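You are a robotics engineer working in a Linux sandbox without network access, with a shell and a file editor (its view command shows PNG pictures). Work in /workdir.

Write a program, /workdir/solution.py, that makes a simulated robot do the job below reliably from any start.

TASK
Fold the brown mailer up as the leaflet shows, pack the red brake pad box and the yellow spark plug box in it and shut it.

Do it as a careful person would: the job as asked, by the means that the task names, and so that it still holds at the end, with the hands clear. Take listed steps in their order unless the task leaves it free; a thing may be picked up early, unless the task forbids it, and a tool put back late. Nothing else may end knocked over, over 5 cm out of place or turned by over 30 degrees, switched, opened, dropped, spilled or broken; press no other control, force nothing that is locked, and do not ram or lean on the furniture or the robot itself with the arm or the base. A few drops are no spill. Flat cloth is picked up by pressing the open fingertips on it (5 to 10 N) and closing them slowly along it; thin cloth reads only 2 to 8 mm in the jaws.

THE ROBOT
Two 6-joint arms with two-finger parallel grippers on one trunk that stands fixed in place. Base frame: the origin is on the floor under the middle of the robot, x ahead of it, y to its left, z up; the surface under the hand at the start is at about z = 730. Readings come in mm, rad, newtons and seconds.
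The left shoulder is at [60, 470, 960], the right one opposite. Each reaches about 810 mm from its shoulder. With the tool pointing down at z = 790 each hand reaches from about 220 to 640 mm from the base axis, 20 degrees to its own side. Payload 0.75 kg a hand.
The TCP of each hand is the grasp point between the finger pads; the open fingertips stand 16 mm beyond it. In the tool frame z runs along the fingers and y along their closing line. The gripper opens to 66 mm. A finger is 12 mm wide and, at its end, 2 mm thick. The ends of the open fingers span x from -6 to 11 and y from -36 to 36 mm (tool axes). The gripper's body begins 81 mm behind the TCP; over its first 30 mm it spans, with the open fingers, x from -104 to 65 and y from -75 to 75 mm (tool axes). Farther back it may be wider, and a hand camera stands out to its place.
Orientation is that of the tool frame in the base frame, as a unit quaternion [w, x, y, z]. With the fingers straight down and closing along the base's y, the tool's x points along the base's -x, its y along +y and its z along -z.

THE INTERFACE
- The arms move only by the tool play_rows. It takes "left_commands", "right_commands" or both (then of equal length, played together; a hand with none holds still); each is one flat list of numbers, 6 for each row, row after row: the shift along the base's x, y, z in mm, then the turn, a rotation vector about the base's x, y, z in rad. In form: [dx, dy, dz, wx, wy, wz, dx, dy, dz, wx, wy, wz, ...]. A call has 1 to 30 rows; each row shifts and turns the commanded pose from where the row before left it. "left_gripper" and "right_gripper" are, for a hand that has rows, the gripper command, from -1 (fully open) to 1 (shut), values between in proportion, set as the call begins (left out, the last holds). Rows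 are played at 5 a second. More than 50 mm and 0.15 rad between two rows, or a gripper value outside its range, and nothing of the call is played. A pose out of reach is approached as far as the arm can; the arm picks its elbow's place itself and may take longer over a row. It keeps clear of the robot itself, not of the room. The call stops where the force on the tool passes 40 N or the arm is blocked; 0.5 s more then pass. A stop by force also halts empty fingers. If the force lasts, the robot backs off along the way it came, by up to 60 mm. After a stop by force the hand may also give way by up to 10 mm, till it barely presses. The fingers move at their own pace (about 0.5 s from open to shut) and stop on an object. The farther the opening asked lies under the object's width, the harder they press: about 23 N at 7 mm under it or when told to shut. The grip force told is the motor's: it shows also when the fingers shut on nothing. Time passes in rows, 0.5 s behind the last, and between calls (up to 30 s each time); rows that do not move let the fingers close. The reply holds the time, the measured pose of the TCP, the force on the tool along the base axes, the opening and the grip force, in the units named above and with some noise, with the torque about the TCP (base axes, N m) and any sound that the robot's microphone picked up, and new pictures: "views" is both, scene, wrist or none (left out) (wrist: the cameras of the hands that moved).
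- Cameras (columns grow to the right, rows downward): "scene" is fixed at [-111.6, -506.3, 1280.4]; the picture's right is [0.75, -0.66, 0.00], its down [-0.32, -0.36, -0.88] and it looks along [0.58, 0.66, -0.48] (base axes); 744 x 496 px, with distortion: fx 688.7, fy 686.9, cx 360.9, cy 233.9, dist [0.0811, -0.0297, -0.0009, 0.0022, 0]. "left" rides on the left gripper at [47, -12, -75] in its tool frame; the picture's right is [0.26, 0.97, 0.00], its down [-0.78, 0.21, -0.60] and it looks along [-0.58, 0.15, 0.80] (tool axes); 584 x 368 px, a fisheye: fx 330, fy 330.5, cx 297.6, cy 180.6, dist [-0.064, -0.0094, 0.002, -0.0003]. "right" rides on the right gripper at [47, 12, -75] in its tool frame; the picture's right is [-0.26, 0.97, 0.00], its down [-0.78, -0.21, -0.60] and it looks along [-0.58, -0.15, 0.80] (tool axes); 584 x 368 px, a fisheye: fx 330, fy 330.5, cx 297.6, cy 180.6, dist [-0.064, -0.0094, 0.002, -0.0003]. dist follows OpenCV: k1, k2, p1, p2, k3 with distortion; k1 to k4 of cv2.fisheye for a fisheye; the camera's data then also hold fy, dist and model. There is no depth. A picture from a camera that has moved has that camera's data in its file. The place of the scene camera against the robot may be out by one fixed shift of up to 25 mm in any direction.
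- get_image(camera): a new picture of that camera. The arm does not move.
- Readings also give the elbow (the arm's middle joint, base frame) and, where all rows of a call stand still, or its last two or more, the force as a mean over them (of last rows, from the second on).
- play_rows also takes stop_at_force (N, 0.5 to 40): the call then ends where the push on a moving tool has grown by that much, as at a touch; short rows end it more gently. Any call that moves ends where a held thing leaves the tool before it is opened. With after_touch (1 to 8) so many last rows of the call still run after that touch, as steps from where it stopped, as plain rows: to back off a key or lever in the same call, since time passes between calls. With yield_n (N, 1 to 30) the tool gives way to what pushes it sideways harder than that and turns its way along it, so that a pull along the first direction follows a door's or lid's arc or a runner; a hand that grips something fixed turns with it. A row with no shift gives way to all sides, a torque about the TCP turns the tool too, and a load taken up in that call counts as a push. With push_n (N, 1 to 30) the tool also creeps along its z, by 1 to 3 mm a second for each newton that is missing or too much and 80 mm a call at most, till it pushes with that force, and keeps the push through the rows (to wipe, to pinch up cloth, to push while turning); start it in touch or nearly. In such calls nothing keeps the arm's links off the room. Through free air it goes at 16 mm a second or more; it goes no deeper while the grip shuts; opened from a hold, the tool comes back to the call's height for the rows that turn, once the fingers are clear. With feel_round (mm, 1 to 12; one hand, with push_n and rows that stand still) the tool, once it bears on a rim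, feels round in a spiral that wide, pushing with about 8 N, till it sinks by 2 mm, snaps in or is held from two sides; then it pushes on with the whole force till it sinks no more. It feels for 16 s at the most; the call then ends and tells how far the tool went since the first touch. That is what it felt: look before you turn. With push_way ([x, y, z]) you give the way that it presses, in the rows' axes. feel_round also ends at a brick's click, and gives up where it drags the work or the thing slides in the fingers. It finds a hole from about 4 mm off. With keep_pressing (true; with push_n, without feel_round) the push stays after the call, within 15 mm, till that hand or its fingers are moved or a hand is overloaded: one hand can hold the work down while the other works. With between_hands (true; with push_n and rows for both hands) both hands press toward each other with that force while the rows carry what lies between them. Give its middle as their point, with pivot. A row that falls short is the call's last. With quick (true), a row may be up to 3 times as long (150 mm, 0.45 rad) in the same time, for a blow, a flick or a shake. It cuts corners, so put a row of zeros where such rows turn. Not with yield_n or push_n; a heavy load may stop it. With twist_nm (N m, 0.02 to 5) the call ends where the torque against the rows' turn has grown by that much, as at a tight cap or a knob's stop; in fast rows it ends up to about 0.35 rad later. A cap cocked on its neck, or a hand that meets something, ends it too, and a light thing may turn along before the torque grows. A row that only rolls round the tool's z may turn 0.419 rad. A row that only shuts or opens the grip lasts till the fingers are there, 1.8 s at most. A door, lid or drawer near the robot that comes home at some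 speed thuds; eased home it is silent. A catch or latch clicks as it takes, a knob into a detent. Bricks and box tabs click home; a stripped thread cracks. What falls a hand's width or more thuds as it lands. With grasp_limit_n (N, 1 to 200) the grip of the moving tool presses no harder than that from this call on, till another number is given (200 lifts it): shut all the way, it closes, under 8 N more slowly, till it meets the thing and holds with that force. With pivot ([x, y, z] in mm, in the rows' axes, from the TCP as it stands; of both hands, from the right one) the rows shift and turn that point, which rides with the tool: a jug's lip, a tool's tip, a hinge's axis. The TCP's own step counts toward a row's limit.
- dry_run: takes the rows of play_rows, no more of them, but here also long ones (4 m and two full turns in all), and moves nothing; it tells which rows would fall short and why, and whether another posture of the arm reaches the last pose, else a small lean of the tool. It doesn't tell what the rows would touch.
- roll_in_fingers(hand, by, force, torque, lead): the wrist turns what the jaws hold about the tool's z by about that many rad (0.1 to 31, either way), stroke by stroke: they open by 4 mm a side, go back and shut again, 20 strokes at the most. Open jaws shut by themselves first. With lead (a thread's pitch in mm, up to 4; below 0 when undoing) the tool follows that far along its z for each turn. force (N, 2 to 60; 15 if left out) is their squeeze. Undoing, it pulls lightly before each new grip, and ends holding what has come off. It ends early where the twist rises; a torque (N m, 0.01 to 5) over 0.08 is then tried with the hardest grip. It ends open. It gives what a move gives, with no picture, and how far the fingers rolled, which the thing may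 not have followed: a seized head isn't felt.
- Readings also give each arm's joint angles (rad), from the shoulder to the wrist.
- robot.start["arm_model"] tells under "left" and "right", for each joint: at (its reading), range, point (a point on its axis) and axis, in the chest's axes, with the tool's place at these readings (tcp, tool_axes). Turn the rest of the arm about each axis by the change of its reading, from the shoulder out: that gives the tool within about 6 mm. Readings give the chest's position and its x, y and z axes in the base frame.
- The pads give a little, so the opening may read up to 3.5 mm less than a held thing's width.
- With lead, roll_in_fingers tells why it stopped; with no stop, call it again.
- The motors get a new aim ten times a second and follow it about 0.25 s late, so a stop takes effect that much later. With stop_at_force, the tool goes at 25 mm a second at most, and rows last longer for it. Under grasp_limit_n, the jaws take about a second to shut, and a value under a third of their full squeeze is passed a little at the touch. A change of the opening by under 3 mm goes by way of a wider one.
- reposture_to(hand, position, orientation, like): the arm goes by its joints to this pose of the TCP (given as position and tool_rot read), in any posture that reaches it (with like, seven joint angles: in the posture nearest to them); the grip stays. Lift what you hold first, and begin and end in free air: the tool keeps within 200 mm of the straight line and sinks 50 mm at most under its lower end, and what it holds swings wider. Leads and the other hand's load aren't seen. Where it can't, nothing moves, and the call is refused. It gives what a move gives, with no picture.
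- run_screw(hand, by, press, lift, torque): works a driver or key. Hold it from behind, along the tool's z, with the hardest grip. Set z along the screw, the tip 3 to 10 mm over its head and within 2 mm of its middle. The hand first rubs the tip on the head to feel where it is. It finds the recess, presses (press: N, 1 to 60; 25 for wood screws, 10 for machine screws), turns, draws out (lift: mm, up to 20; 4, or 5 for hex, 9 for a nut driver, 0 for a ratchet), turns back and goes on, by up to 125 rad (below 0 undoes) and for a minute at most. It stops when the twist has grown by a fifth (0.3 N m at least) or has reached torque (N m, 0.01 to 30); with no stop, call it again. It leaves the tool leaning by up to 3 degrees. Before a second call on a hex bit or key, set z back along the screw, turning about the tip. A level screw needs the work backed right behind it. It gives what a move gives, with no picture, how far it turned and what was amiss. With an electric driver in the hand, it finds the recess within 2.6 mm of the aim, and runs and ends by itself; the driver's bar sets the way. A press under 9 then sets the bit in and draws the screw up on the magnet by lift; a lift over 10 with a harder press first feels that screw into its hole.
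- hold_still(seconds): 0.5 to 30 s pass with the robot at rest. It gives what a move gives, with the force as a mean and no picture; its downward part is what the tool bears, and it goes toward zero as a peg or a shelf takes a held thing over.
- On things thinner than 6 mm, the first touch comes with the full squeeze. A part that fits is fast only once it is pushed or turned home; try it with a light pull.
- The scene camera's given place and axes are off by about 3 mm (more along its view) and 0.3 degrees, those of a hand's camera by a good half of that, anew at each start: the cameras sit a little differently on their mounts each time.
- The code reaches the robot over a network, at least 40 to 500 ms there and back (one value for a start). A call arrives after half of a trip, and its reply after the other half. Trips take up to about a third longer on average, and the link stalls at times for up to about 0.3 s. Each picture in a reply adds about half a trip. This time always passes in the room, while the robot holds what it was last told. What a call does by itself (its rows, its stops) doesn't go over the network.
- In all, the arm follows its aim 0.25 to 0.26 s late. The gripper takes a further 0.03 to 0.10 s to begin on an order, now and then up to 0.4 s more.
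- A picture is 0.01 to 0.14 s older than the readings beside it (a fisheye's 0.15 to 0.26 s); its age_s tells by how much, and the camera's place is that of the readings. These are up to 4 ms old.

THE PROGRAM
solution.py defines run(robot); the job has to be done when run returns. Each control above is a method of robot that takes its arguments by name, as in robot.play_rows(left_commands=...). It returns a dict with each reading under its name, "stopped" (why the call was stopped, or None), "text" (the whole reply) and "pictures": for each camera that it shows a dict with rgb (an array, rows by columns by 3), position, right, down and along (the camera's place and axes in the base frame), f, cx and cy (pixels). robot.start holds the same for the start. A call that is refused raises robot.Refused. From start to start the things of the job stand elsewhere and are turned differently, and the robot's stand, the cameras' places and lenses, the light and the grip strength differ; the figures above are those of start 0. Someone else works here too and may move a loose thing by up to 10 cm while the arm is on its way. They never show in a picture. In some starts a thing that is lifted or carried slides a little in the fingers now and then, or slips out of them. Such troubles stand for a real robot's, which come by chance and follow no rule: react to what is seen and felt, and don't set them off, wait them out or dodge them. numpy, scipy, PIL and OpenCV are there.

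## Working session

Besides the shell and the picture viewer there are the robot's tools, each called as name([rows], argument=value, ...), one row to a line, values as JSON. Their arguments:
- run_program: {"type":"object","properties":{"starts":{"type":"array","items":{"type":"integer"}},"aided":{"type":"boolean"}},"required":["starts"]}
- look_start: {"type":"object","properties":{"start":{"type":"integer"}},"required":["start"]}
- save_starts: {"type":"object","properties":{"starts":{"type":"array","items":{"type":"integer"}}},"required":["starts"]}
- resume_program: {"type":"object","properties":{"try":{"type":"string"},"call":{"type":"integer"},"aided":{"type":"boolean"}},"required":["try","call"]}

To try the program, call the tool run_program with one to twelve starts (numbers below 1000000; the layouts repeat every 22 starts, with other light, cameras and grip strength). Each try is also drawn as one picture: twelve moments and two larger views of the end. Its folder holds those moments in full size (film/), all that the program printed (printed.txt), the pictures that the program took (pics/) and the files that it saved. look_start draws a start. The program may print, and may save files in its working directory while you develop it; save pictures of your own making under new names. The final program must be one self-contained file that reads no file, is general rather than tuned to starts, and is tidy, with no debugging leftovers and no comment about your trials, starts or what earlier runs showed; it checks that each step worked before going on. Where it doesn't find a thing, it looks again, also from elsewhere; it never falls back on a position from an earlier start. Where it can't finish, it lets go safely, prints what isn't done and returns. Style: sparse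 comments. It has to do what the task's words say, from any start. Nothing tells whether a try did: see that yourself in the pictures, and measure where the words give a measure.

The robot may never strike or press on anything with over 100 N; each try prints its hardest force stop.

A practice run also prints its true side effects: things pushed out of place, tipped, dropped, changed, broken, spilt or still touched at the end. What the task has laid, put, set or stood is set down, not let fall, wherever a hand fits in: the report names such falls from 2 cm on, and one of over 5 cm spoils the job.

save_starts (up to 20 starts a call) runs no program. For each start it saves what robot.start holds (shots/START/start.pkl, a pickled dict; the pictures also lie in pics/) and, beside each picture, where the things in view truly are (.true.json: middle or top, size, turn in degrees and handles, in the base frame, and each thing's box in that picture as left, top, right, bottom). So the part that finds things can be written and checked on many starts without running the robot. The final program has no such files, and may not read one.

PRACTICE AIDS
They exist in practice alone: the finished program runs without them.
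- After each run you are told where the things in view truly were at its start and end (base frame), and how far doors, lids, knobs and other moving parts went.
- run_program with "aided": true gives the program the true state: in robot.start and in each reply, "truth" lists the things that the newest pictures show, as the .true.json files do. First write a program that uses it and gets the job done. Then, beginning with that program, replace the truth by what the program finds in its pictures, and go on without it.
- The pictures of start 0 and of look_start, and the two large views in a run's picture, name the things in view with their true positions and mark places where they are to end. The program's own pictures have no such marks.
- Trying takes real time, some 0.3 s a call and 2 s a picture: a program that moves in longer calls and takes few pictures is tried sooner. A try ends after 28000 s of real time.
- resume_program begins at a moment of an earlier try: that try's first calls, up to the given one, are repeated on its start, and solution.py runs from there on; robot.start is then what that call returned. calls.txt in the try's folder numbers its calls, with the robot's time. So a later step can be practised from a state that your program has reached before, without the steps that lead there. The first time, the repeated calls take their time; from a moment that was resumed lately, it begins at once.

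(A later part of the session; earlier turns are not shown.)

```bash
cd /workdir && cat src/base.py src/rig.py
```

```text
import re
from collections import namedtuple
from contextlib import suppress
from functools import partial
from itertools import product

import cv2
import numpy as np
from scipy.ndimage import map_coordinates
from scipy.optimize import least_squares
from scipy.spatial.transform import Rotation as Rot

HANDS = ('left', 'right')
SIGN = {'left': 1, 'right': -1}
EX, EY, EZ = np.eye(3)


def vec(*a):
    return np.array(a, float)


def unit(v):
    return np.asarray(v, float) / np.linalg.norm(v)


def rot(v):
    return Rot.from_rotvec(v).as_matrix()


def rotvec(R):
    return Rot.from_matrix(R).as_rotvec()


def pose(R, p):
    T = np.eye(4)
    T[:3, :3], T[:3, 3] = R, p
    return T


def inv(T):
    return pose(T[:3, :3].T, -T[:3, :3].T @ T[:3, 3])


def apply(T, P):
    return np.asarray(P, float) @ T[:3, :3].T + T[:3, 3]


def axes(z, x):
    """Tool orientation with the fingers along z and the camera side nearest to x."""
    z = unit(z)
    x = unit(x - np.dot(x, z) * z)
    return np.stack([x, np.cross(z, x), z], 1)


def blend(A, B, t):
    return pose(rot(t * rotvec(B[:3, :3] @ A[:3, :3].T)) @ A[:3, :3], A[:3, 3] + t * (B[:3, 3] - A[:3, 3]))


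def read_pose(reply, hand):
    w, x, y, z = reply[hand + '_tool_rot']
    return pose(Rot.from_quat([x, y, z, w]).as_matrix(), reply[hand + '_position'])


UPPER, FORE, TOOL, BEND = 305.9, 300.0, 199.7, 0.1974
LIMITS = vec((-3.05, 3.05), (-1.81, 1.22), (0.035, 3.1), (-3.05, 3.05), (-1.83, 2.19), (-3.05, 3.05))


def shoulder(hand):
    return vec(60, 470 * SIGN[hand], 960)


def joints_for(hand, T):
    """Joint angles for a tool pose and the reach that is left over (mm)."""
    s = SIGN[hand]
    w = T[:3, 3] - TOOL * T[:3, 2] - shoulder(hand)
    az, r, d = np.arctan2(w[1], w[0]), np.hypot(w[0], w[1]), np.linalg.norm(w)
    spare = UPPER + FORE - d
    d = min(d, UPPER + FORE - 1e-3)
    up = np.arctan2(r, w[2]) - np.arccos(np.clip((UPPER ** 2 + d * d - FORE ** 2) / (2 * UPPER * d), -1, 1))
    fore = np.arctan2(r - UPPER * np.sin(up), w[2] - UPPER * np.cos(up)) % (2 * np.pi)
    L = (rot(az * EZ) @ rot(fore * EY)).T @ T[:3, :3]
    a, b, c = Rot.from_matrix(L).as_euler('ZYZ')
    return vec(-s * az, up - BEND, fore - up + BEND, -s * a, b, -s * c), spare


def pose_for(hand, q):
    s = SIGN[hand]
    Rz, up, fore = rot(-s * q[0] * EZ), q[1] + BEND, q[1] + q[2]
    wrist = shoulder(hand) + Rz @ vec(UPPER * np.sin(up) + FORE * np.sin(fore), 0, UPPER * np.cos(up) + FORE * np.cos(fore))
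    R = Rz @ Rot.from_euler('YZY', (fore, -s * q[3], q[4])).as_matrix() @ rot(-s * q[5] * EZ)
    return pose(R, wrist + TOOL * R[:, 2])


def jacobian(hand, q, point):
    """How a point that rides with the tool moves with each joint (mm per rad)."""
    s = SIGN[hand]
    Rz, root = rot(-s * q[0] * EZ), shoulder(hand)
    elbow = root + UPPER * Rz @ rot((q[1] + BEND) * EY) @ EZ
    fore = Rz @ rot((q[1] + q[2]) * EY) @ EZ
    wrist, bend = elbow + FORE * fore, rot(-s * q[3] * fore) @ Rz @ EY
    ways = (-s * EZ, Rz @ EY, Rz @ EY, -s * fore, bend, -s * rot(q[4] * bend) @ fore)
    return np.cross(ways, point - np.array([root, root, elbow, wrist, wrist, wrist])).T


def twist(x):
    """A small pose from a shift (mm) and a turn (in mm at a 200 mm lever)."""
    return pose(rot(np.asarray(x[3:6]) / 200), x[:3])


def planar(x):
    """A shift (mm) and a turn (degrees) on the table."""
    return pose(rot(np.radians(x[2]) * EZ), (x[0], x[1], 0))


def untwist(T):
    return np.r_[T[:3, 3], 200 * rotvec(T[:3, :3])]


class ArmModel:
    """Maps the pose that an arm reads to where its tool truly is: joint offsets, stand and camera mount."""
    PRIOR = np.r_[[6] * 6, 3, 3, 3, 1.5, 1.5, 1.5, 2, 2, 2, 0.7, 0.7, 0.7]
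    CENTRE = pose(np.eye(3), (330, 0, 780))

    def __init__(self, hand):
        self.hand, self.x = hand, np.zeros(18)

    def stand(self, x):
        return self.CENTRE @ twist(x[6:12]) @ inv(self.CENTRE)

    def true(self, T, x=None):
        x = self.x if x is None else x
        q = joints_for(self.hand, T)[0]
        return self.stand(x) @ pose_for(self.hand, q + x[:6] / 200) @ inv(pose_for(self.hand, q)) @ T

    def read(self, T):
        T = inv(self.stand(self.x)) @ T
        q = joints_for(self.hand, T)[0]
        return pose_for(self.hand, q - self.x[:6] / 200) @ inv(pose_for(self.hand, q)) @ T

    def camera(self, T, C, x=None):
        x = self.x if x is None else x
        return self.true(T, x) @ inv(T) @ C @ twist(x[12:])


TIP = pose(np.eye(3), (2.5, 0, 16))
PLAY = vec(2.8, 11.5, 6.5, 3.2, 3.1, 3.3) / 1000
GIVE = vec(0, 3.3, 1.0, 0, 10, 0) / 1000
STIFF = vec(43, 265, 227, 10, 37, 10.4) * 1000


def sag(hand, q):
    """How far gravity pulls each joint from its aim."""
    elbow = UPPER * np.sin(q[1] + BEND)
    fore = FORE * np.sin(q[1] + q[2])
    out = 80 * (np.sin(q[1] + q[2]) * np.cos(q[4]) + np.cos(q[1] + q[2]) * np.sin(q[4]) * np.cos(q[3]))
    wrist = 80 * (np.cos(q[1] + q[2]) * np.sin(q[4]) + np.sin(q[1] + q[2]) * np.cos(q[4]) * np.cos(q[3]))
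    return GIVE * 9.81e-3 * vec(0, 2.1 * elbow + 1.3 * fore + 0.9 * out, 1.3 * fore + 0.9 * out, 0, 0.9 * wrist, 0)


class Hand:
    """One arm. Poses are those of the point midway between the fingertips, as it truly stands."""

    def __init__(self, name, reply):
        self.name, self.sign, self.model = name, SIGN[name], ArmModel(name)
        self.slack, self.grip, self.green = np.zeros(6), -1.0, (-0.18, -0.2, 90)
        self.take(reply)
        self.cmd = self.drive(self.reading)
        self.aim, self.goal, self.anchor = self.now, self.reading, self.reading

    def take(self, reply):
        self.reading = read_pose(reply, self.name)
        self.opening = reply[self.name + '_opening']
        self.holding = self.grip == 1 and self.opening > 1 and reply[self.name + '_gripper_force'] > 5

    @property
    def now(self):
        return self.model.true(self.reading) @ TIP

    def drive(self, T):
        q = joints_for(self.name, T)[0]
        return pose_for(self.name, q + PLAY * self.slack - sag(self.name, q)) @ inv(pose_for(self.name, q)) @ T

    def row(self, G):
        T = self.model.read(G @ inv(TIP))
        step = joints_for(self.name, T)[0] - joints_for(self.name, self.goal)[0]
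        self.slack = np.clip(self.slack + step / 0.0012, -1, 1)
        A, B = self.cmd, self.drive(T)
        self.cmd = line(A, B, 49, 0.148)[0]
        self.aim, self.goal = G, T
        return np.r_[self.cmd[:3, 3] - A[:3, 3], rotvec(self.cmd[:3, :3] @ A[:3, :3].T)]

    def pressing(self, G, force):
        """The aim that makes the soft joints press with this force when the tips stand at G."""
        q = joints_for(self.name, self.model.read(G @ inv(TIP)))[0]
        T = pose_for(self.name, q)
        give = jacobian(self.name, q, (T @ TIP)[:3, 3]).T @ force / STIFF
        return G @ inv(T @ TIP) @ pose_for(self.name, q + give) @ TIP

    def trim(self):
        """In free air, what is left between aim and reading is an error in the tracked command."""
        self.cmd = self.drive(self.reading)
        self.goal = self.reading

    def settle(self):
        self.slack[:] = 0
        self.trim()
        self.aim = self.now


def line(A, B, step=30, turn=0.11):
    n = max(np.linalg.norm(B[:3, 3] - A[:3, 3]) / step, np.linalg.norm(rotvec(B[:3, :3] @ A[:3, :3].T)) / turn)
    n = max(1, int(np.ceil(n - 1e-6)))
    return [blend(A, B, (i + 1) / n) for i in range(n)]


def swing(hand, A, B, step=40, turn=0.13):
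    """A straight path on which the tool turns the way that its wrist can follow."""
    a, b = (joints_for(hand.name, T @ inv(TIP))[0] for T in (A, B))
    at = lambda t: pose(pose_for(hand.name, a + t * (b - a))[:3, :3], A[:3, 3] + t * (B[:3, 3] - A[:3, 3]))
    rough = [at(t)[:3, :3] for t in np.linspace(0, 1, 7)]
    n = 1 + int(max(np.linalg.norm(B[:3, 3] - A[:3, 3]) / step, *(6 * np.linalg.norm(rotvec(Q @ P.T)) / turn for P, Q in zip(rough, rough[1:]))))
    return [at(i / n) for i in range(1, n)] + [B]


def swings(hand, points):
    return [T for A, B in zip([hand.aim, *points], points) for T in swing(hand, A, B)]


# The gripper as boxes round the fingertips' frame: tips, fingers, rail, the two cameras, motor.
BODY = vec(((-14, -42, -45), (14, 42, 0)), ((-32, -56, -91), (23, 56, -45)), ((-41, -75, -121), (26, 75, -91)),
           ((25, -29, -116), (63, 29, -88)), ((-123, -23, -156), (-32, 23, -111)), ((-35, -36, -250), (30, 36, -121)))
CORNERS = np.array([corner for box in BODY for corner in product(*box.T)])


def crowding(hand, path, obstacles):
    """How far a path falls short of room toward obstacle points, the robot's base, the leaflet and the arm's limits."""
    short = 0
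    for T in path:
        q, spare = joints_for(hand.name, T @ inv(TIP))
        P, (x, _, z) = apply(inv(T), obstacles)[:, None], apply(T, CORNERS).T
        gap = np.linalg.norm(np.maximum(0, np.maximum(BODY[:, 0] - P, P - BODY[:, 1])), axis=2).min()
        rooms = vec(gap, spare - 15, np.maximum(x - 179, z - 838).min(), (435 + z / 4 - x).min(), 100 * np.minimum(q - LIMITS[:, 0], LIMITS[:, 1] - q).min(), 60 * q[4])
        short += (np.maximum(0, 18 - rooms) ** 2).sum()
    return short


def through(A, points, step=30, turn=0.11):
    path = []
    for B in points:
        path += line(A, B, step, turn)
        A = B
    return path


def moved(T, d):
    return pose(T[:3, :3], T[:3, 3] + d)


class Trouble(Exception):
    pass


class Rig:
    def __init__(self, robot):
        self.robot, self.reply, self.clicks = robot, robot.start, 0
        self.left, self.right = self.hands = [Hand(h, robot.start) for h in HANDS]

    def play(self, paths, grips=None, free=(), still=0, views='none', **options):
        """Plays the paths together. Hands named in free end clear of everything."""
        n = max(len(p) for p in paths.values()) + still
        rest = {hand: path + path[-1:] * (n - len(path)) for hand, path in paths.items()}
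        for hand, grip in (grips or {}).items():
            hand.grip = grip
        while n:
            args, aims, played = {}, {hand: [hand.aim] * n for hand in self.hands}, min(n, 30)
            for hand, path in rest.items():
                args[hand.name + '_commands'] = [float(x) for G in path[:30] for x in hand.row(G)]
                args[hand.name + '_gripper'] = float(hand.grip)
            self.call(self.robot.play_rows, rest, **args, views=views if n <= 30 else 'none', **options)
            if self.reply['stopped']:
                rest, played = {**aims, **rest}, min(n - 1, int(re.search(r'\d+', self.reply['stopped']).group()))
            n -= played
            rest = {hand: path[played:] for hand, path in rest.items()}
        for hand in free:
            if np.linalg.norm((hand.now - hand.aim)[:3, 3]) > 14:
                raise Trouble('the %s hand is held up' % hand.name)
            hand.trim()

    def call(self, control, moving=(), **args):
        """Uses a control of the robot. Card that merely leaves open jaws is no trouble; other stops and a lost hold are."""
        holders = [hand for hand in self.hands if hand.holding and hand.grip == 1]
        try:
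            self.reply = control(**args)
            stop = self.reply['stopped']
            short = any('out of reach' in key for key in self.reply)
        except self.robot.Refused as refusal:
            stop, short = str(refusal), False
        self.clicks += 'click' in str(self.reply.get('heard'))
        for hand in self.hands:
            hand.take(self.reply)
            if stop or short and hand in moving:
                hand.settle()
            if hand in moving:
                hand.anchor = hand.reading
        self.noted(moving)
        if short or stop and 'left the tool' not in stop:
            raise Trouble(stop or 'out of reach')
        for hand in holders:
            if hand.opening < 1 or np.linalg.norm((hand.reading - hand.anchor)[:3, 3]) > 11:
                raise Trouble('the %s hand has lost its hold' % hand.name)

    def relax(self):
        """Takes all push off the arms."""
        with suppress(Trouble):
            self.play({hand: line(hand.aim, hand.now, 8) for hand in self.hands})

    def wait(self, seconds):
        self.call(self.robot.hold_still, seconds=seconds)

    def noted(self, paths):
        pass

    def go(self, hand, *points, step=30, turn=0.11, grip=None, free=False, **options):
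        return self.play({hand: through(hand.aim, points, step, turn)}, None if grip is None else {hand: grip}, [hand] * free, **options)
```

```bash
cd /workdir && cat src/mailer.py src/vision.py
```

```text
TABLE, CARD = 730, 3.0
WALL_U, EAR_V, SIDE_V, TOP_V, INNER_V, LID_U, WING_V, TUCK_U = 51.5, 90, 93.4, 151.5, 158, 109.5, 81.3, 209.1


def mirrored(half):
    return half + [(u, -v) for u, v in half[::-1]]


def make_panels():
    """name: (parent, point on the crease, way from the crease across the panel, outline in the flat blank)."""
    ear = [(54, 90), (54, 133), (58, 137), (92, 137), (107, 111), (107.5, 90)]
    panels = {
        'floor': (None, None, None, mirrored([(-WALL_U, SIDE_V), (WALL_U, SIDE_V)])),
        'front': ('floor', (-WALL_U, 0), (-1, 0), mirrored([(-100, 3), (-103, 8), (-LID_U, 10), (-LID_U, EAR_V), (-WALL_U, EAR_V)])),
        'back': ('floor', (WALL_U, 0), (1, 0), mirrored([(WALL_U, EAR_V), (LID_U, EAR_V)])),
        'lid': ('back', (LID_U, 0), (1, 0), mirrored([(LID_U, 82.5), (TUCK_U, 82.5)])),
        'tuck': ('lid', (TUCK_U, 0), (1, 0), mirrored([(TUCK_U, 77.5), (244, 77.5), (253, 75), (259.5, 68.5), (262, 59.5)]))}
    for side, s in SIGN.items():
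        for name, parent, v, outline in (
                ('front ear', 'front', EAR_V, [(-u, v) for u, v in ear[::-1]]),
                ('back ear', 'back', EAR_V, ear),
                ('outer', 'floor', SIDE_V, [(-52, SIDE_V), (-52, TOP_V), (52, TOP_V), (52, SIDE_V)]),
                ('top', side + ' outer', TOP_V, [(-49, TOP_V), (-48.5, INNER_V), (48.5, INNER_V), (49, TOP_V)]),
                ('inner', side + ' top', INNER_V, [(-48.5, INNER_V), (-46, 214.5), (-9, 214.5), (-8, 217.5), (8, 217.5), (9, 214.5), (46, 214.5), (48.5, INNER_V)]),
                ('wing', 'lid', WING_V, [(112, WING_V), (112, 88), (116, 99), (124, 110), (138, 122), (155, 131.5), (185.5, 131.5), (203.4, WING_V)])):
            panels[side + ' ' + name] = (parent, (0, s * v), (0, s), [(a, s * b) for a, b in outline[::s]])
    return panels


PANELS = make_panels()
CREASES = list(PANELS)[1:]


def panel_poses(angles):
    """Takes points of the flat blank to the floor's frame, for crease angles in degrees."""
    poses = {'floor': np.eye(4)}
    for name in CREASES:
        parent, point, way, _ = PANELS[name]
        R, p = rot(np.radians(angles.get(name, 0)) * vec(way[1], -way[0], 0)), vec(*point, CARD / 2)
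        poses[name] = poses[parent] @ pose(R, p - R @ p)
    return poses


def rim_of(name, step=6):
    """Points along a panel's outline with the way along it and the way out of it."""
    corners = vec(*PANELS[name][3])
    turn = np.sign(cv2.contourArea(corners.astype(np.float32), True))
    rim = []
    for a, b in zip(corners, np.roll(corners, -1, 0)):
        length = np.linalg.norm(b - a)
        n, way = int(length / step), (b - a) / length
        rim += [(*(a + way * length * (i + 0.5) / n), *way, turn * way[1], -turn * way[0]) for i in range(n) if length > 8]
    return np.array(rim).reshape(-1, 3, 2)


def contour_of(corners, step=25):
    corners = vec(*corners)
    return np.vstack([np.linspace(a, b, int(np.linalg.norm(b - a) / step) + 1, endpoint=False) for a, b in zip(corners, np.roll(corners, -1, 0))])


def raised(P, z):
    return np.c_[P, np.full(len(P), z)]


RIM = np.vstack([rim_of(name) for name in PANELS])
RIM_PANEL = np.concatenate([[i] * len(rim_of(name)) for i, name in enumerate(PANELS)])
CONTOURS = [(name, raised(contour_of(PANELS[name][3]), z)) for name in PANELS for z in (0, CARD / 2, CARD)]
TABLE_MIDDLE = raised(contour_of([(250, -330), (590, -330), (590, 150), (250, 150)]), TABLE)


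def placed(M, angles, points, panels):
    T = (M @ np.array(list(panel_poses(angles).values())))[panels]
    return np.einsum('nij,nj->ni', T[:, :3, :3], points) + T[:, :3, 3]


def contours(angles, every=1):
    poses = panel_poses(angles)
    return [apply(poses[name], P) for name, P in CONTOURS[every // 2::every]]


def sample(image, points):
    return map_coordinates(image, [points[..., 1], points[..., 0]], order=1)


class Shot:
    """A picture from a hand's camera, sorted into table, card and the rest by colour relative to the table's."""

    def __init__(self, hand, picture):
        self.hand, self.reading, self.lens = hand, hand.reading, picture
        u, _, vt = np.linalg.svd(np.transpose([picture[k] for k in ('right', 'down', 'along')]))
        self.given = pose(u @ vt, picture['position'])
        self.camera = hand.model.camera(self.reading, self.given)
        rgb = cv2.GaussianBlur(picture['rgb'].astype(np.float32), (0, 0), 0.8) + 4
        a, b, self.light = np.log(rgb[..., 0] / rgb[..., 1]), np.log(rgb[..., 2] / rgb[..., 1]), rgb.mean(2)
        on_table = self.cover(np.eye(4), [TABLE_MIDDLE]).view(bool) & (self.light > 55)
        counts, aa, bb = np.histogram2d(a[on_table], b[on_table], (26, 38), ((-0.33, -0.07), (-0.4, -0.02)))
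        i, j = np.unravel_index(cv2.GaussianBlur(counts, (0, 0), 2).argmax(), counts.shape)
        near = (np.hypot(a - aa[i], b - bb[j]) < 0.05) & on_table
        if near.sum() > 3000:
            hand.green = [np.median(x[near]) for x in (a, b, self.light)]
        a, b = a - hand.green[0], b - hand.green[1]
        self.lit = self.light > 0.42 * hand.green[2]
        self.table = self.lit & (a < 0.09) & (abs(b - 0.25 * a) < 0.085)
        self.card = (self.light > 0.25 * hand.green[2]) & (a > 0.26) & (a < 0.72) & (b < 0.04 - 0.3 * a) & (b > 0.08 - 1.15 * a)
        self.clear = ~self.card & (self.table | (self.light > 0.65 * hand.green[2]) & (a < 0.26))
        bright = self.light > 0.25 * hand.green[2]
        self.paint = {'red': bright & (a > 0.62) & (b > -0.25), 'yellow': bright & (a > 0.2) & (a < 0.58) & (b < -0.55)}
        self.evidence = cv2.GaussianBlur(self.card.astype(np.float32) - self.clear, (0, 0), 0.8)
        self.coarse = cv2.resize(self.evidence, None, fx=0.25, fy=0.25, interpolation=cv2.INTER_AREA)
        self.warmth = rgb[..., 0] - (rgb[..., 1] + rgb[..., 2]) / 2

    def project(self, P, camera=None):
        Q, lens = apply(inv(self.camera if camera is None else camera), P), self.lens
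        r = np.hypot(Q[..., 0], Q[..., 1]) + 1e-9
        angle = np.minimum(np.arctan2(r, Q[..., 2]), 1.7)
        scale = angle * np.polyval([*lens['dist'][3::-1], 1], angle ** 2) / r
        return Q[..., :2] * scale[..., None] * (lens['f'], lens['fy']) + (lens['cx'], lens['cy'])

    def cover(self, M, outlines, shrink=1):
        mask = np.zeros(np.array(self.light.shape) // shrink, np.uint8)
        points = (self.project(np.vstack(outlines), inv(M) @ self.camera) + 0.5) / shrink - 0.5
        for P in np.split((16 * points).astype(np.int32), np.cumsum([len(P) for P in outlines])[:-1]):
            cv2.fillPoly(mask, [P], 1, shift=4)
        return mask

    def edges(self, M, angles, reach):
        """Pairs points on the mailer's outline with the nearest edge of card; also counts the points in view."""
        at = lambda P, z: self.project(placed(M, angles, raised(P, z), RIM_PANEL))
        middle = at(RIM[:, 0], CARD / 2)
        along, out, up = at(RIM[:, 0] + RIM[:, 1], CARD / 2) - middle, at(RIM[:, 0] + RIM[:, 2], CARD / 2) - middle, at(RIM[:, 0], CARD) - middle
        normal = along[:, ::-1] * (1, -1) / (np.linalg.norm(along, axis=1, keepdims=True) + 1e-9)
        normal *= np.sign((normal * out).sum(1, keepdims=True))
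        face = np.sign((normal * up).sum(1))
        start = middle + face[:, None] * up
        cover = self.cover(M, contours(angles)).astype(np.float32)
        free = np.flatnonzero((sample(cover, start + 2.5 * normal) + sample(cover, start + 6 * normal) < 0.3) & (np.linalg.norm(along, axis=1) > 0.25))
        steps = np.arange(-reach - 3, reach + 3.1, 0.5)
        line = start[free, None] + steps[:, None] * normal[free, None]
        evidence, warmth = sample(self.evidence, line), sample(self.warmth, line)
        drop = (warmth[:, 4:-8] - warmth[:, 8:-4]) * (np.minimum(evidence[:, :-12], -evidence[:, 12:]) > 0.3)
        weight = np.maximum(drop, 0) * np.exp(-(steps[6:-6] / (reach + 4)) ** 2)
        near = weight * (abs(steps[6:-6] - steps[6:-6][weight.argmax(1), None]) <= 1.5)
        found = near.max(1) > 2
        offset = (near ** 2 @ steps[6:-6])[found] / (near ** 2).sum(1)[found]
        seen = np.minimum(abs(evidence[:, len(steps) // 2 - 6]), abs(evidence[:, len(steps) // 2 + 6])) > 0.3
        k = free[found]
        return Edges(raised(RIM[k, 0], CARD / 2 * (1 + face[k])), RIM_PANEL[k], start[k] + offset[:, None] * normal[k], normal[k], RIM_PANEL[free[seen | found]])

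    def misses(self, edges, M, angles, camera=None):
        return ((self.project(placed(M, angles, edges.points, edges.panels), camera) - edges.pixels) * edges.normals).sum(1)


Edges = namedtuple('Edges', 'points panels pixels normals seen')


def settle(misses, x, spread, scale, rounds=4):
    """Robust least squares, with x drawn toward zero by its spread. Also gives the information matrix."""
    for _ in range(rounds):
        r = misses(x)
        J = np.transpose([(misses(x + 0.05 * e) - r) / 0.05 for e in np.eye(len(x))])
        w = 1 / (scale ** 2 + r ** 2)
        H = J.T @ (w[:, None] * J) + np.diag(1.0 / spread ** 2)
        x = x - np.linalg.solve(H, J.T @ (w * r) + x / spread ** 2)
    return x, H


def climb(score, x, steps, halvings=4):
    x, best = vec(*x), score(x)
    for size in 0.5 ** np.arange(halvings):
        while True:
            tries = [x + k * size * step for step in np.diag(steps) for k in (1, -1)]
            scores = [score(t) for t in tries]
            if max(scores) <= best:
                break
            best, x = max(scores), tries[int(np.argmax(scores))]
    return best, x


def overlap(shots, M, outlines):
    return sum(float((shot.cover(M, outlines, 4) * shot.coarse).sum()) for shot in shots)


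def search(shots, M, angles, span):
    """The place within span of M where the mailer's shape covers the most card and the least else."""
    outlines = contours(angles, 3)
    score = lambda x: overlap(shots, M @ planar(x), outlines)
    shifts = np.arange(-span, span + 1, 30)
    grid = sorted(product(shifts, shifts, np.arange(-span, span + 1, 40) / 3), key=score)
    return M @ planar(max((climb(score, x, (12, 12, 5)) for x in grid[-4:]), key=lambda c: c[0])[1])


def resect(shot, M):
    """Where the camera stands against the flat blank, with the information matrix; None if the outline doesn't match."""
    origin = inv(M) @ shot.camera
    x = np.zeros(6)
    for reach in (24, 14, 8, 4, 3):
        shot.camera = M @ origin @ twist(x)
        edges = shot.edges(M, {}, reach)
        if len(edges.points) < 50:
            return None
        x, H = settle(lambda x: shot.misses(edges, M, {}, M @ origin @ twist(x)), x, np.full(6, 30.0), max(0.6, reach / 6))
    if (abs(shot.misses(edges, M, {}, M @ origin @ twist(x))) < 1.2).sum() > 0.65 * len(edges.seen):
        return origin @ twist(x), H


def calibrate(sightings, M):
    """Fits the arm models to sightings (shot, camera against the blank, information); the blank may have been moved once."""
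    models = list(dict.fromkeys(shot.hand.model for shot, _, _ in sightings))
    roots = [np.linalg.cholesky(np.linalg.inv(np.linalg.inv(H) + 0.25 * np.eye(6))).T for _, _, H in sightings]
    spread = np.r_[[300] * 6, np.tile(ArmModel.PRIOR, len(models))]

    def misses(x, moved_at):
        errors = dict(zip(models, x[6:].reshape(-1, 18)))
        rows = [root @ untwist(inv(M @ planar(x[3 * (i < moved_at):]) @ camera) @ shot.hand.model.camera(shot.reading, shot.given, errors[shot.hand.model]))
                for i, ((shot, camera, _), root) in enumerate(zip(sightings, roots))]
        return np.r_[np.ravel(rows), x / spread]

    def fit(moved_at, x):
        return least_squares(misses, x, args=(moved_at,), loss='soft_l1', f_scale=2, x_scale=np.minimum(spread, 6), ftol=1e-3, max_nfev=15)
    best = fit(0, np.r_[np.zeros(6), np.ravel([model.x for model in models])])
    if best.cost > 6 * len(sightings):
        best = min([best] + [fit(i, np.r_[best.x[:3], best.x[:3], best.x[6:]]) for i in range(1, len(sightings))], key=lambda f: f.cost)
    for model, x in zip(models, best.x[6:].reshape(-1, 18)):
        model.x = x
    return M @ planar(best.x), best.cost / len(sightings)


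def table_edge(shots):
    """How far the table reaches to the left."""
    ys = np.arange(130, 400)
    grid, step = np.stack(np.meshgrid(np.arange(250, 590, 3), ys, [TABLE]), -1)[:, :, 0], 0
    for shot in shots:
        pixels = shot.project(grid)
        table, beyond = (sample(mask.astype(np.float32), pixels) for mask in (shot.table, ~shot.table & ~shot.card))
        step += (table[:-16] * table[5:-11] * beyond[11:-5] * beyond[16:]).sum(1)
    if step.max() < 100:
        raise Trouble("the table's edge is not seen")
    return ys[8 + np.convolve(step, np.hanning(9), 'same').argmax()] - 2


def scan(shots, M, guess, doubt, span):
    """Tries each doubtful crease at all angles in turn."""
    M, angles = search(shots, M, guess, span), dict(guess)
    score = lambda angles: overlap(shots, M, contours(angles, 3)) - 0.8 * sum(abs(angles[name] - guess[name]) for name in doubt)
    for name in 2 * [name for name in CREASES if name in doubt]:
        angles = max(({**angles, name: a} for a in (angles[name], *range(0, 101, 10))), key=score)
    return score(angles), search(shots, M, angles, 0), angles


def track(shots, M, guesses, doubt, span):
    """The share of the mailer's outline that the best fit explains, with its place and crease angles."""
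    _, M, angles = max((scan(shots, M, guess, doubt, span) for guess in guesses), key=lambda fit: fit[0])
    state = lambda x: (M @ planar(x), {name: angles[name] + d for name, d in zip(CREASES, x[3:])})
    x = np.zeros(3 + len(CREASES))
    for reach in (14, 9, 6, 4, 3):
        edges = [shot.edges(*state(x), reach) for shot in shots]
        misses = lambda x: np.concatenate([shot.misses(e, *state(x)) for shot, e in zip(shots, edges)])
        x, _ = settle(misses, x, np.r_[20, 20, 10, [1.5] * len(CREASES)], max(0.8, reach / 5), 3)
    return ((abs(misses(x)) < 2).sum() / (20 + sum(len(e.seen) for e in edges)), *state(x))


def block(shot, place, size, margin=0):
    """The part of the picture that a block standing at this place covers."""
    a, b = size[0] / 2 + margin, size[1] / 2 + margin
    points = shot.project(apply(place, list(product(np.linspace(-a, a, 3), (-b, b), (0, size[2])))))
    return cv2.fillConvexPoly(np.zeros(shot.light.shape, np.uint8), cv2.convexHull((16 * points).astype(np.int32)), 1, shift=4).view(bool)


def find_box(shot, colour, sizes):
    """The place and size of the box of this colour that lies on the table, or None."""
    paint, fits = shot.paint[colour], []
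    evidence = paint.astype(np.int8) - shot.table
    grid = np.stack(np.meshgrid(np.arange(200, 680, 4), np.arange(-480, 330, 4), [TABLE + 18]), -1).reshape(-1, 3)
    pixels = shot.project(grid)
    _, _, stats, centres = cv2.connectedComponentsWithStats(cv2.morphologyEx(paint.astype(np.uint8), cv2.MORPH_CLOSE, np.ones((7, 7))))
    for centre, size in product(centres[1:][stats[1:, cv2.CC_STAT_AREA] > 150], sizes):
        x, y, _ = grid[np.linalg.norm(pixels - centre, axis=1).argmin()]
        score = lambda p: int(evidence[block(shot, flat(*p), size)].sum())
        place = flat(*climb(score, max(((x, y, yaw) for yaw in range(0, 180, 15)), key=score), (6, 6, 8), 5)[1])
        inside = block(shot, place, size)
        ring = block(shot, place, size, 9) & ~block(shot, place, size, 3)
        if inside.any() and ring.any():
            share = [mask[part].mean() for part in (inside, ring) for mask in (paint, shot.table)]
            if share[0] > 0.35 and share[1] < 0.08 and share[2] < 0.06 and share[3] > 0.35:
                fits.append((share[0] - 3 * share[1] - 3 * share[2] + 0.06 * (size == sizes[0]), place, size))
    return max(fits, key=lambda fit: fit[0])[1:] if fits else None


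def neighbours(shot, place, size):
    """Points round a box where the picture leaves room for a tall thing."""
    other = (shot.lit & ~shot.table & ~block(shot, place, size, 4)).astype(np.float32)
    grid = np.array(list(product(range(-70, 71, 7), repeat=2)))
    low, high = (apply(place, raised(grid, z)) for z in (5, 42))
    return high[sample(other, shot.project(low)) * sample(other, shot.project(high)) > 0.9]
```

```bash
cd /workdir && sed -n 1,330p src/steps.py
```

```text
def grip_for(opening):
    return 1 - opening / 33


def lean(u, v):
    """The way up the fingers, leaning by these angles (degrees) toward u and v."""
    return unit((np.tan(np.radians(u)), np.tan(np.radians(v)), 1))


def heading(degrees):
    return rot(np.radians(degrees) * EZ) @ EX


def flat(x, y, yaw):
    return pose(rot(np.radians(yaw) * EZ), (x, y, TABLE))


def yaw_of(M):
    return np.degrees(np.arctan2(M[1, 0] - M[0, 1], M[0, 0] + M[1, 1]))


def level(M, point):
    """The frame on the table that agrees with M in heading and in where the point lies."""
    return flat(*(apply(M, point) - apply(flat(0, 0, yaw_of(M)), point))[:2], yaw_of(M))


def ramp(x, a, b):
    return float(np.clip((x - a) / (b - a), 0, 1))


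def on_panel(name, point, angles):
    return apply(panel_poses(angles)[name], point)


def finger(tip, shaft, other, opening, flip):
    """The pose that puts one fingertip at tip; the other finger lies toward other."""
    z = -unit(shaft)
    y = unit(other - np.dot(other, z) * z)
    return pose(np.stack([np.cross(flip * y, z), flip * y, z], 1), tip + y * (opening / 2 + 0.5))


def across(s, w, z, tilt, opening=0, camera=1):
    """A pose at the side wall with the inner fingertip w out from the middle, leaning outward by tilt."""
    return finger(vec(-3, s * w, z), lean(-13 if camera > 0 else -5, s * tilt), s * EY, opening, -s * camera)


def tool(tip, shaft, camera):
    return pose(axes(-unit(shaft), camera), tip)


def resting(point, toward, tilt, flip):
    """Both fingertips on the card, the hand leaning toward a heading; flip 1 has the camera on the lower side."""
    t = np.radians(tilt)
    return tool((*point, CARD + 4.5 * np.sin(t)), np.sin(t) * heading(toward) + np.cos(t) * EZ, flip * heading(toward))


def lid_root(hand, back, lid):
    return panel_poses({'back': back, 'lid': lid})['lid'] @ tool((120, hand.sign * 72, CARD / 2), heading(70 * hand.sign), -EX)


def backed(T, d):
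    return moved(T, -d * T[:3, 2])


def vantage(hand, target, shaft, side, height):
    """The pose, this high over the table, from which a hand's camera sees the target between its open fingers."""
    R = axes(-unit(shaft), side)
    ray, eye = R @ vec(-0.42, 0.11 * hand.sign, 0.9), R @ vec(44.5, -12 * hand.sign, -91)
    return pose(R, target - eye + ray * (TABLE + height + eye[2] - target[2]) / ray[2])


# Lean ahead, lean outward, heading of the camera and height of the poses that calibrate an arm.
SURVEY = ((-15, -10, 180, 150), (10, 15, 225, 110), (-15, 55, 315, 110), (-15, 55, 315, 190), (-15, 55, 225, 190),
          (10, 55, 180, 190), (-35, 15, 45, 190), (-35, -10, 315, 110), (10, 15, 0, 110), (10, 15, 90, 150))
# Sizes of each box as it may lie, its spot on the mailer's floor (u, v, heading) and the hand's lean away from the side wall.
BOXES = {'red': (((70, 46, 22), (70, 22, 46)), (4, -43, 180), 8), 'yellow': (((86, 24, 22),), (-6, 27, -90), 12)}
SEARCH = ((420, -230, 250), (520, -230, 250), (400, -340, 215), (330, -180, 215), (480, -340, 180), (450, -120, 270))
WALLS = {'front': -1, 'back': 1}
# Angles of lid and tuck, and the fingertip's place on the tuck, as the tuck is steered in.
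TUCKING = ((39, 90, 36), (44, 112, 36), (49, 124, 36), (56, 124, 36), (63, 117, 33), (68, 106, 28))
GRASP = tool((0, 0, 9), lean(20, 0), -EX)
OPENING = vec((-48, -85, 58), (48, -85, 58), (48, 85, 58), (-48, 85, 58))
Step = namedtuple('Step', 'name action least check', defaults=[lambda: True])


class Job:
    def __init__(self, rig):
        self.rig, self.L, self.R = rig, rig.left, rig.right
        self.M, self.angles = flat(320, 30, 0), dict.fromkeys(CREASES, 0)
        self.seen, self.shots, self.clicks_before, self.ears, self.edge = dict(self.angles), [], {}, set(), None

    def at(self, hand, T, force=(0, 0, 0)):
        return hand.pressing(self.M @ T, self.M[:3, :3] @ force)

    def obstacles(self, hand):
        panels = [apply(self.M, P) for P in contours(self.angles, 3)]
        other = self.L if hand is self.R else self.R
        return np.vstack(panels + [(P + P.mean(0)) / 2 for P in panels] + [apply(other.aim, CORNERS)])

    def route(self, hand, goal, *beyond):
        """The path to goal, with the detour that leaves the most room."""
        obstacles, best = self.obstacles(hand), (np.inf, None)
        for u, v, z in sorted(product((0, -50), (0, 60, 120), (0, 50, 110)), key=np.linalg.norm):
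            detour = self.M[:3, :3] @ (u, hand.sign * v, z)
            if np.linalg.norm(detour) > best[0]:
                break
            points = [moved(hand.aim, detour), moved(goal, detour), goal] if detour.any() else [goal]
            cost = crowding(hand, swings(hand, points), obstacles) + np.linalg.norm(detour)
            best = min(best, (cost, points), key=lambda way: way[0])
        return swings(hand, best[1] + list(beyond))

    def travel(self, hand, *points, opening=None, **options):
        self.rig.play({hand: self.route(hand, *points)}, None if opening is None else {hand: grip_for(opening)}, [hand], **options)

    def shoot(self, hand, *points):
        self.travel(hand, *points, opening=66, still=2, views='wrist')
        return Shot(hand, self.rig.reply['pictures'][hand.name])

    def sight(self, hand):
        """Pictures of the flat blank from many sides, each with the place of the camera against it."""
        s, sightings = hand.sign, []
        for ahead, out, side, height in SURVEY:
            shot = self.shoot(hand, vantage(hand, vec(365, 20 + 40 * s, TABLE), lean(ahead, s * out), heading(s * side), height))
            M = search([shot], self.M, {}, 120)
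            found = resect(shot, M)
            if found:
                self.M = M
                sightings.append((shot, *found))
        self.park(hand)
        if len(sightings) < 6:
            raise Trouble('the flat mailer is not seen well')
        return sightings

    def survey(self):
        """Calibrates both arms on the flat blank and finds the table's left edge."""
        self.park(self.R)
        sightings = self.sight(self.L) + self.sight(self.R)
        self.M, misfit = calibrate(sightings, self.M)
        for hand in self.rig.hands:
            hand.aim = hand.now
        if misfit > 7:
            raise Trouble('the pictures of the flat mailer disagree')
        for shot, _, _ in sightings:
            shot.camera = shot.hand.model.camera(shot.reading, shot.given)
        self.edge = table_edge([shot for shot, _, _ in sightings])

    def outlook(self, hand, out=175, ahead=-30):
        s = hand.sign
        return flat(*self.M[:2, 3], np.clip(yaw_of(self.M), -8, 8)) @ tool((ahead, s * max(out, 30 - s * self.M[1, 3]), 190), lean(0, 5 * s), s * EY)

    def park(self, hand):
        self.travel(hand, self.outlook(hand, 265))

    def look(self, doubt=()):
        """Measures the mailer's place and creases; looks from elsewhere if the pictures don't fit."""
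        best = (0.58,)
        for out, ahead in ((175, -30), (215, -60), (160, 0)):
            hands = sorted(self.rig.hands, key=lambda hand: hand.aim[2, 3])
            shots = [self.shoot(hand, self.outlook(hand, out, ahead)) for hand in hands]
            for names, span in ((doubt, 30), (CREASES, 120)):
                if best[0] < 0.84:
                    fit = track(shots, self.M, (self.angles, self.seen), names, span)
                    if fit[0] > best[0] + 0.02:
                        best, self.M, self.shots = fit, fit[1], shots
            if best[0] > 0.75:
                break
        if len(best) == 1:
            raise Trouble('the mailer is not found')
        self.angles, self.seen = best[2], dict(best[2])

    def withdraw(self):
        """Lets go and backs off with every hand that is near the table."""
        self.rig.relax()
        for hand in sorted(self.rig.hands, key=lambda hand: hand.holding):
            if hand.now[2, 3] < TABLE + 175:
                with suppress(Trouble):
                    self.rig.go(hand, hand.aim, grip=grip_for(np.clip(hand.opening + 12, 26, 66)), grasp_limit_n=200, still=3)
                    self.rig.go(hand, backed(hand.aim, 60), moved(backed(hand.aim, 70), 40 * EZ), step=15, free=True)

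    def pinch(self, hand, T):
        self.rig.go(hand, T, step=11, free=True)
        self.rig.go(hand, T, grip=1, still=5)
        if not hand.holding:
            raise Trouble('the jaws shut on nothing')

    def press(self, hand, T, force, opening=60):
        T = hand.rest = self.M @ T
        self.travel(hand, moved(T, 110 * EZ), moved(T, 25 * EZ), opening=opening)
        self.rig.go(hand, moved(T, 7 * EZ), step=8, free=True)
        return self.rig.go(hand, T, hand.pressing(T, -force * EZ), step=4)

    def unpress(self, hand):
        self.rig.go(hand, hand.rest, moved(hand.rest, 10 * EZ), step=5)
        self.rig.go(hand, moved(hand.rest, 110 * EZ), free=True)

    def drag(self, shift):
        """Slides the blank under two fingertips."""
        L, T = self.L, resting((35, 40), 0, 0, -1) if self.angles['back'] < 15 else resting((-25, 40), 0, 0, 1)
        self.press(L, T, 8)
        poses = line(L.rest, moved(L.rest, shift), 10)
        self.rig.go(L, *[L.pressing(P, 4.5 * unit(shift) - 8 * EZ) for P in [L.rest] + poses], L.pressing(poses[-1], -8 * EZ), step=12)
        self.M, L.rest = moved(self.M, shift), poses[-1]
        self.unpress(L)

    def overhang(self, wall):
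        """Brings the wall's left ear out over the table's edge."""
        for _ in range(5):
            x, out = self.M[0, 3], apply(self.M, (WALLS[wall] * 84, 116, 0))[1] - self.edge
            ahead = np.clip(325 + 1.2 * yaw_of(self.M), 298, max(x, 330)) - x if self.angles['back'] < 15 else 0
            if self.angles[wall] > 25 or 6 < out < 32 and abs(ahead) < 25:
                return
            self.drag(vec(ahead, 18 - out, 0))
            self.look()
        raise Trouble('the blank does not slide')

    def take_ear(self, wall):
        """Pinches the wall's left ear from the side; gives the hand's pose for a place of the mailer and an angle of the wall."""
        L, k, ear = self.L, WALLS[wall], 'left %s ear' % wall
        skew = np.clip(15 + 0.4 * k * yaw_of(self.M), 10, 30)
        grasp = pose(axes(-heading(90 - skew * k), k * EX), (85 * k, 119, CARD / 2))
        at = lambda M, a: M @ panel_poses({wall: a, ear: np.interp(a, (30, 110, 150), (14, 0, -18))})[ear] @ grasp
        T = moved(at(self.M, max(0, self.angles[wall])), -5 * EZ)
        self.travel(L, moved(T, vec(0, 70, 90)), moved(T, 55 * EY), opening=44)
        self.pinch(L, T)
        return at

    def drop_ear(self):
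        self.rig.go(self.L, self.L.aim, grip=grip_for(30), still=3)
        self.rig.go(self.L, backed(self.L.aim, 50), free=True)

    def straighten(self):
        L, at, goal = self.L, self.take_ear('back'), flat(325, self.edge - 100, 0)
        self.rig.go(L, *[at(M, 3) for M in line(self.M, goal, 10, 0.05)], moved(at(goal, 0), -3 * EZ))
        self.M = goal
        self.drop_ear()
        self.rig.go(L, moved(L.aim, 90 * EZ), free=True)

    def stand_wall(self, wall):
        """Lifts a wall by its ear, carries the blank ahead and bends the wall far enough to stay upright."""
        L, goal = self.L, flat(392, self.edge - 102, 0)
        self.overhang(wall)
        if abs(yaw_of(self.M)) > 13 and self.angles['back'] < 15:
            self.straighten()
            self.look()
            self.overhang(wall)
        at, first = self.take_ear(wall), max(0, self.angles[wall])
        frames = line(self.M, goal, 12, 0.06)
        rises = [first + 22 + max(0, M[0, 3] - self.M[0, 3]) / 3.2 for M in frames]
        self.rig.go(L, *[at(self.M, first + a) for a in (6, 12, 18)], *map(at, frames, rises))
        self.M = goal
        self.rig.go(L, *[at(goal, a) for a in (*np.arange(rises[-1] + 6, 121, 6), *np.linspace(124, 151, 7))])
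        self.angles[wall] = 83
        self.rig.wait(12)
        self.rig.go(L, *[at(goal, a) for a in np.linspace(145, 90, 10)])
        self.drop_ear()

    def hold(self, hand, tilt, w=40):
        """Pinches the front wall from above, leaning to the hand's own side."""
        s = hand.sign
        hand.grasp = tool((-WALL_U, s * w, 38), lean(0, s * tilt), s * EY)
        T = self.M @ hand.grasp
        self.travel(hand, moved(backed(T, 60), 60 * EZ), backed(T, 45), opening=36)
        self.pinch(hand, T)

    def hold_back(self, hand):
        """Pinches the root of the lid from the side."""
        T = self.M @ lid_root(hand, self.angles['back'], 0)
        self.travel(hand, moved(backed(T, 95), 30 * EZ), backed(T, 95), opening=40)
        self.pinch(hand, T)

    def set_back(self, hand, back, lid, force=0):
        hand.grasp = lid_root(hand, back, lid)
        self.bear(hand, force)
        self.angles['back'] = back

    def bear(self, hand, force=9):
        """Presses the pinched mailer onto the table; the hand's reading then tells where it stands."""
        self.rig.go(hand, self.at(hand, hand.grasp, -force * EZ), step=3, turn=0.05)
        if hand.now[2, 3] < TABLE + hand.grasp[2, 3] - 8:
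            raise Trouble('the %s hand has slid down the wall' % hand.name)
        if force:
            self.M = level(hand.now @ inv(hand.grasp), hand.grasp[:3, 3])

    def let_go(self, hand):
        self.bear(hand, 2)
        self.rig.go(hand, hand.aim, grip=grip_for(24), still=3)
        self.rig.go(hand, backed(hand.aim, 50), moved(backed(hand.aim, 70), vec(0, 40 * hand.sign, 30)), free=True)

    def carry(self, hand, goal):
        self.rig.go(hand, *[moved(M @ hand.grasp, 2 * EZ) for M in line(self.M, goal, 12, 0.05)], goal @ hand.grasp)
        self.M = goal

    def fold_ear(self, hand, wall):
        s, k, ear = hand.sign, WALLS[wall], '%s %s ear' % (hand.name, wall)

        def at(a, rho=37, off=5):
            upright = 89 if wall == 'front' else self.angles['back'] - 6 * ramp(a, 90, 150)
            tip = on_panel(ear, (k * (WALL_U + 27), s * (EAR_V + rho), -off), {wall: upright, ear: a})
            ahead = np.interp(a, (20, 120, 155), (-10, -7, 1) if wall == 'front' else (10, -27, -27))
            return self.M @ tool(tip, lean(ahead, s * 54), k * EX)
        first = at(0, 35, 22)
        self.travel(hand, moved(backed(first, 60), 30 * EZ), backed(first, 40), opening=0)
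        self.rig.go(hand, first, step=15, free=True)
        self.rig.go(hand, *[at(a, 37 - 5 * ramp(a, 90, 140)) for a in np.linspace(0, 156, 15)])
        self.angles[ear] = 87
        self.rig.wait(10)
        self.ears.add(ear)
        self.rig.go(hand, *[at(a) for a in (135, 115, 100, 85)], backed(at(75), 70), free=True)

    def fold_ears(self, hand, holder):
        self.park(hand)
        self.hold(holder, *((45, 60) if holder is self.R else (40, 45)))
        self.carry(holder, flat(380, min(132 + 8 * holder.sign, self.edge - 95), 0))
        self.bear(holder)
        for wall in self.open_ears(hand):
            self.fold_ear(hand, wall)
        self.let_go(holder)

    def open_ears(self, hand):
        ears = {wall: '%s %s ear' % (hand.name, wall) for wall in WALLS}
        return [wall for wall, ear in ears.items() if ear not in self.ears or self.angles[ear] < 65]

    def hold_side(self, hand, forward=False):
        """Pinches a side wall from above; forward keeps the hand clear of the wing and tuck."""
        s = hand.sign
        hand.grasp = tool((-20, s * 90, 46), lean(-36, 0), -EX) if forward else tool((0, s * 90, 38), lean(-12, 0), EX)
        T = self.M @ hand.grasp
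        self.travel(hand, backed(T, 110), backed(T, 45), opening=44)
```

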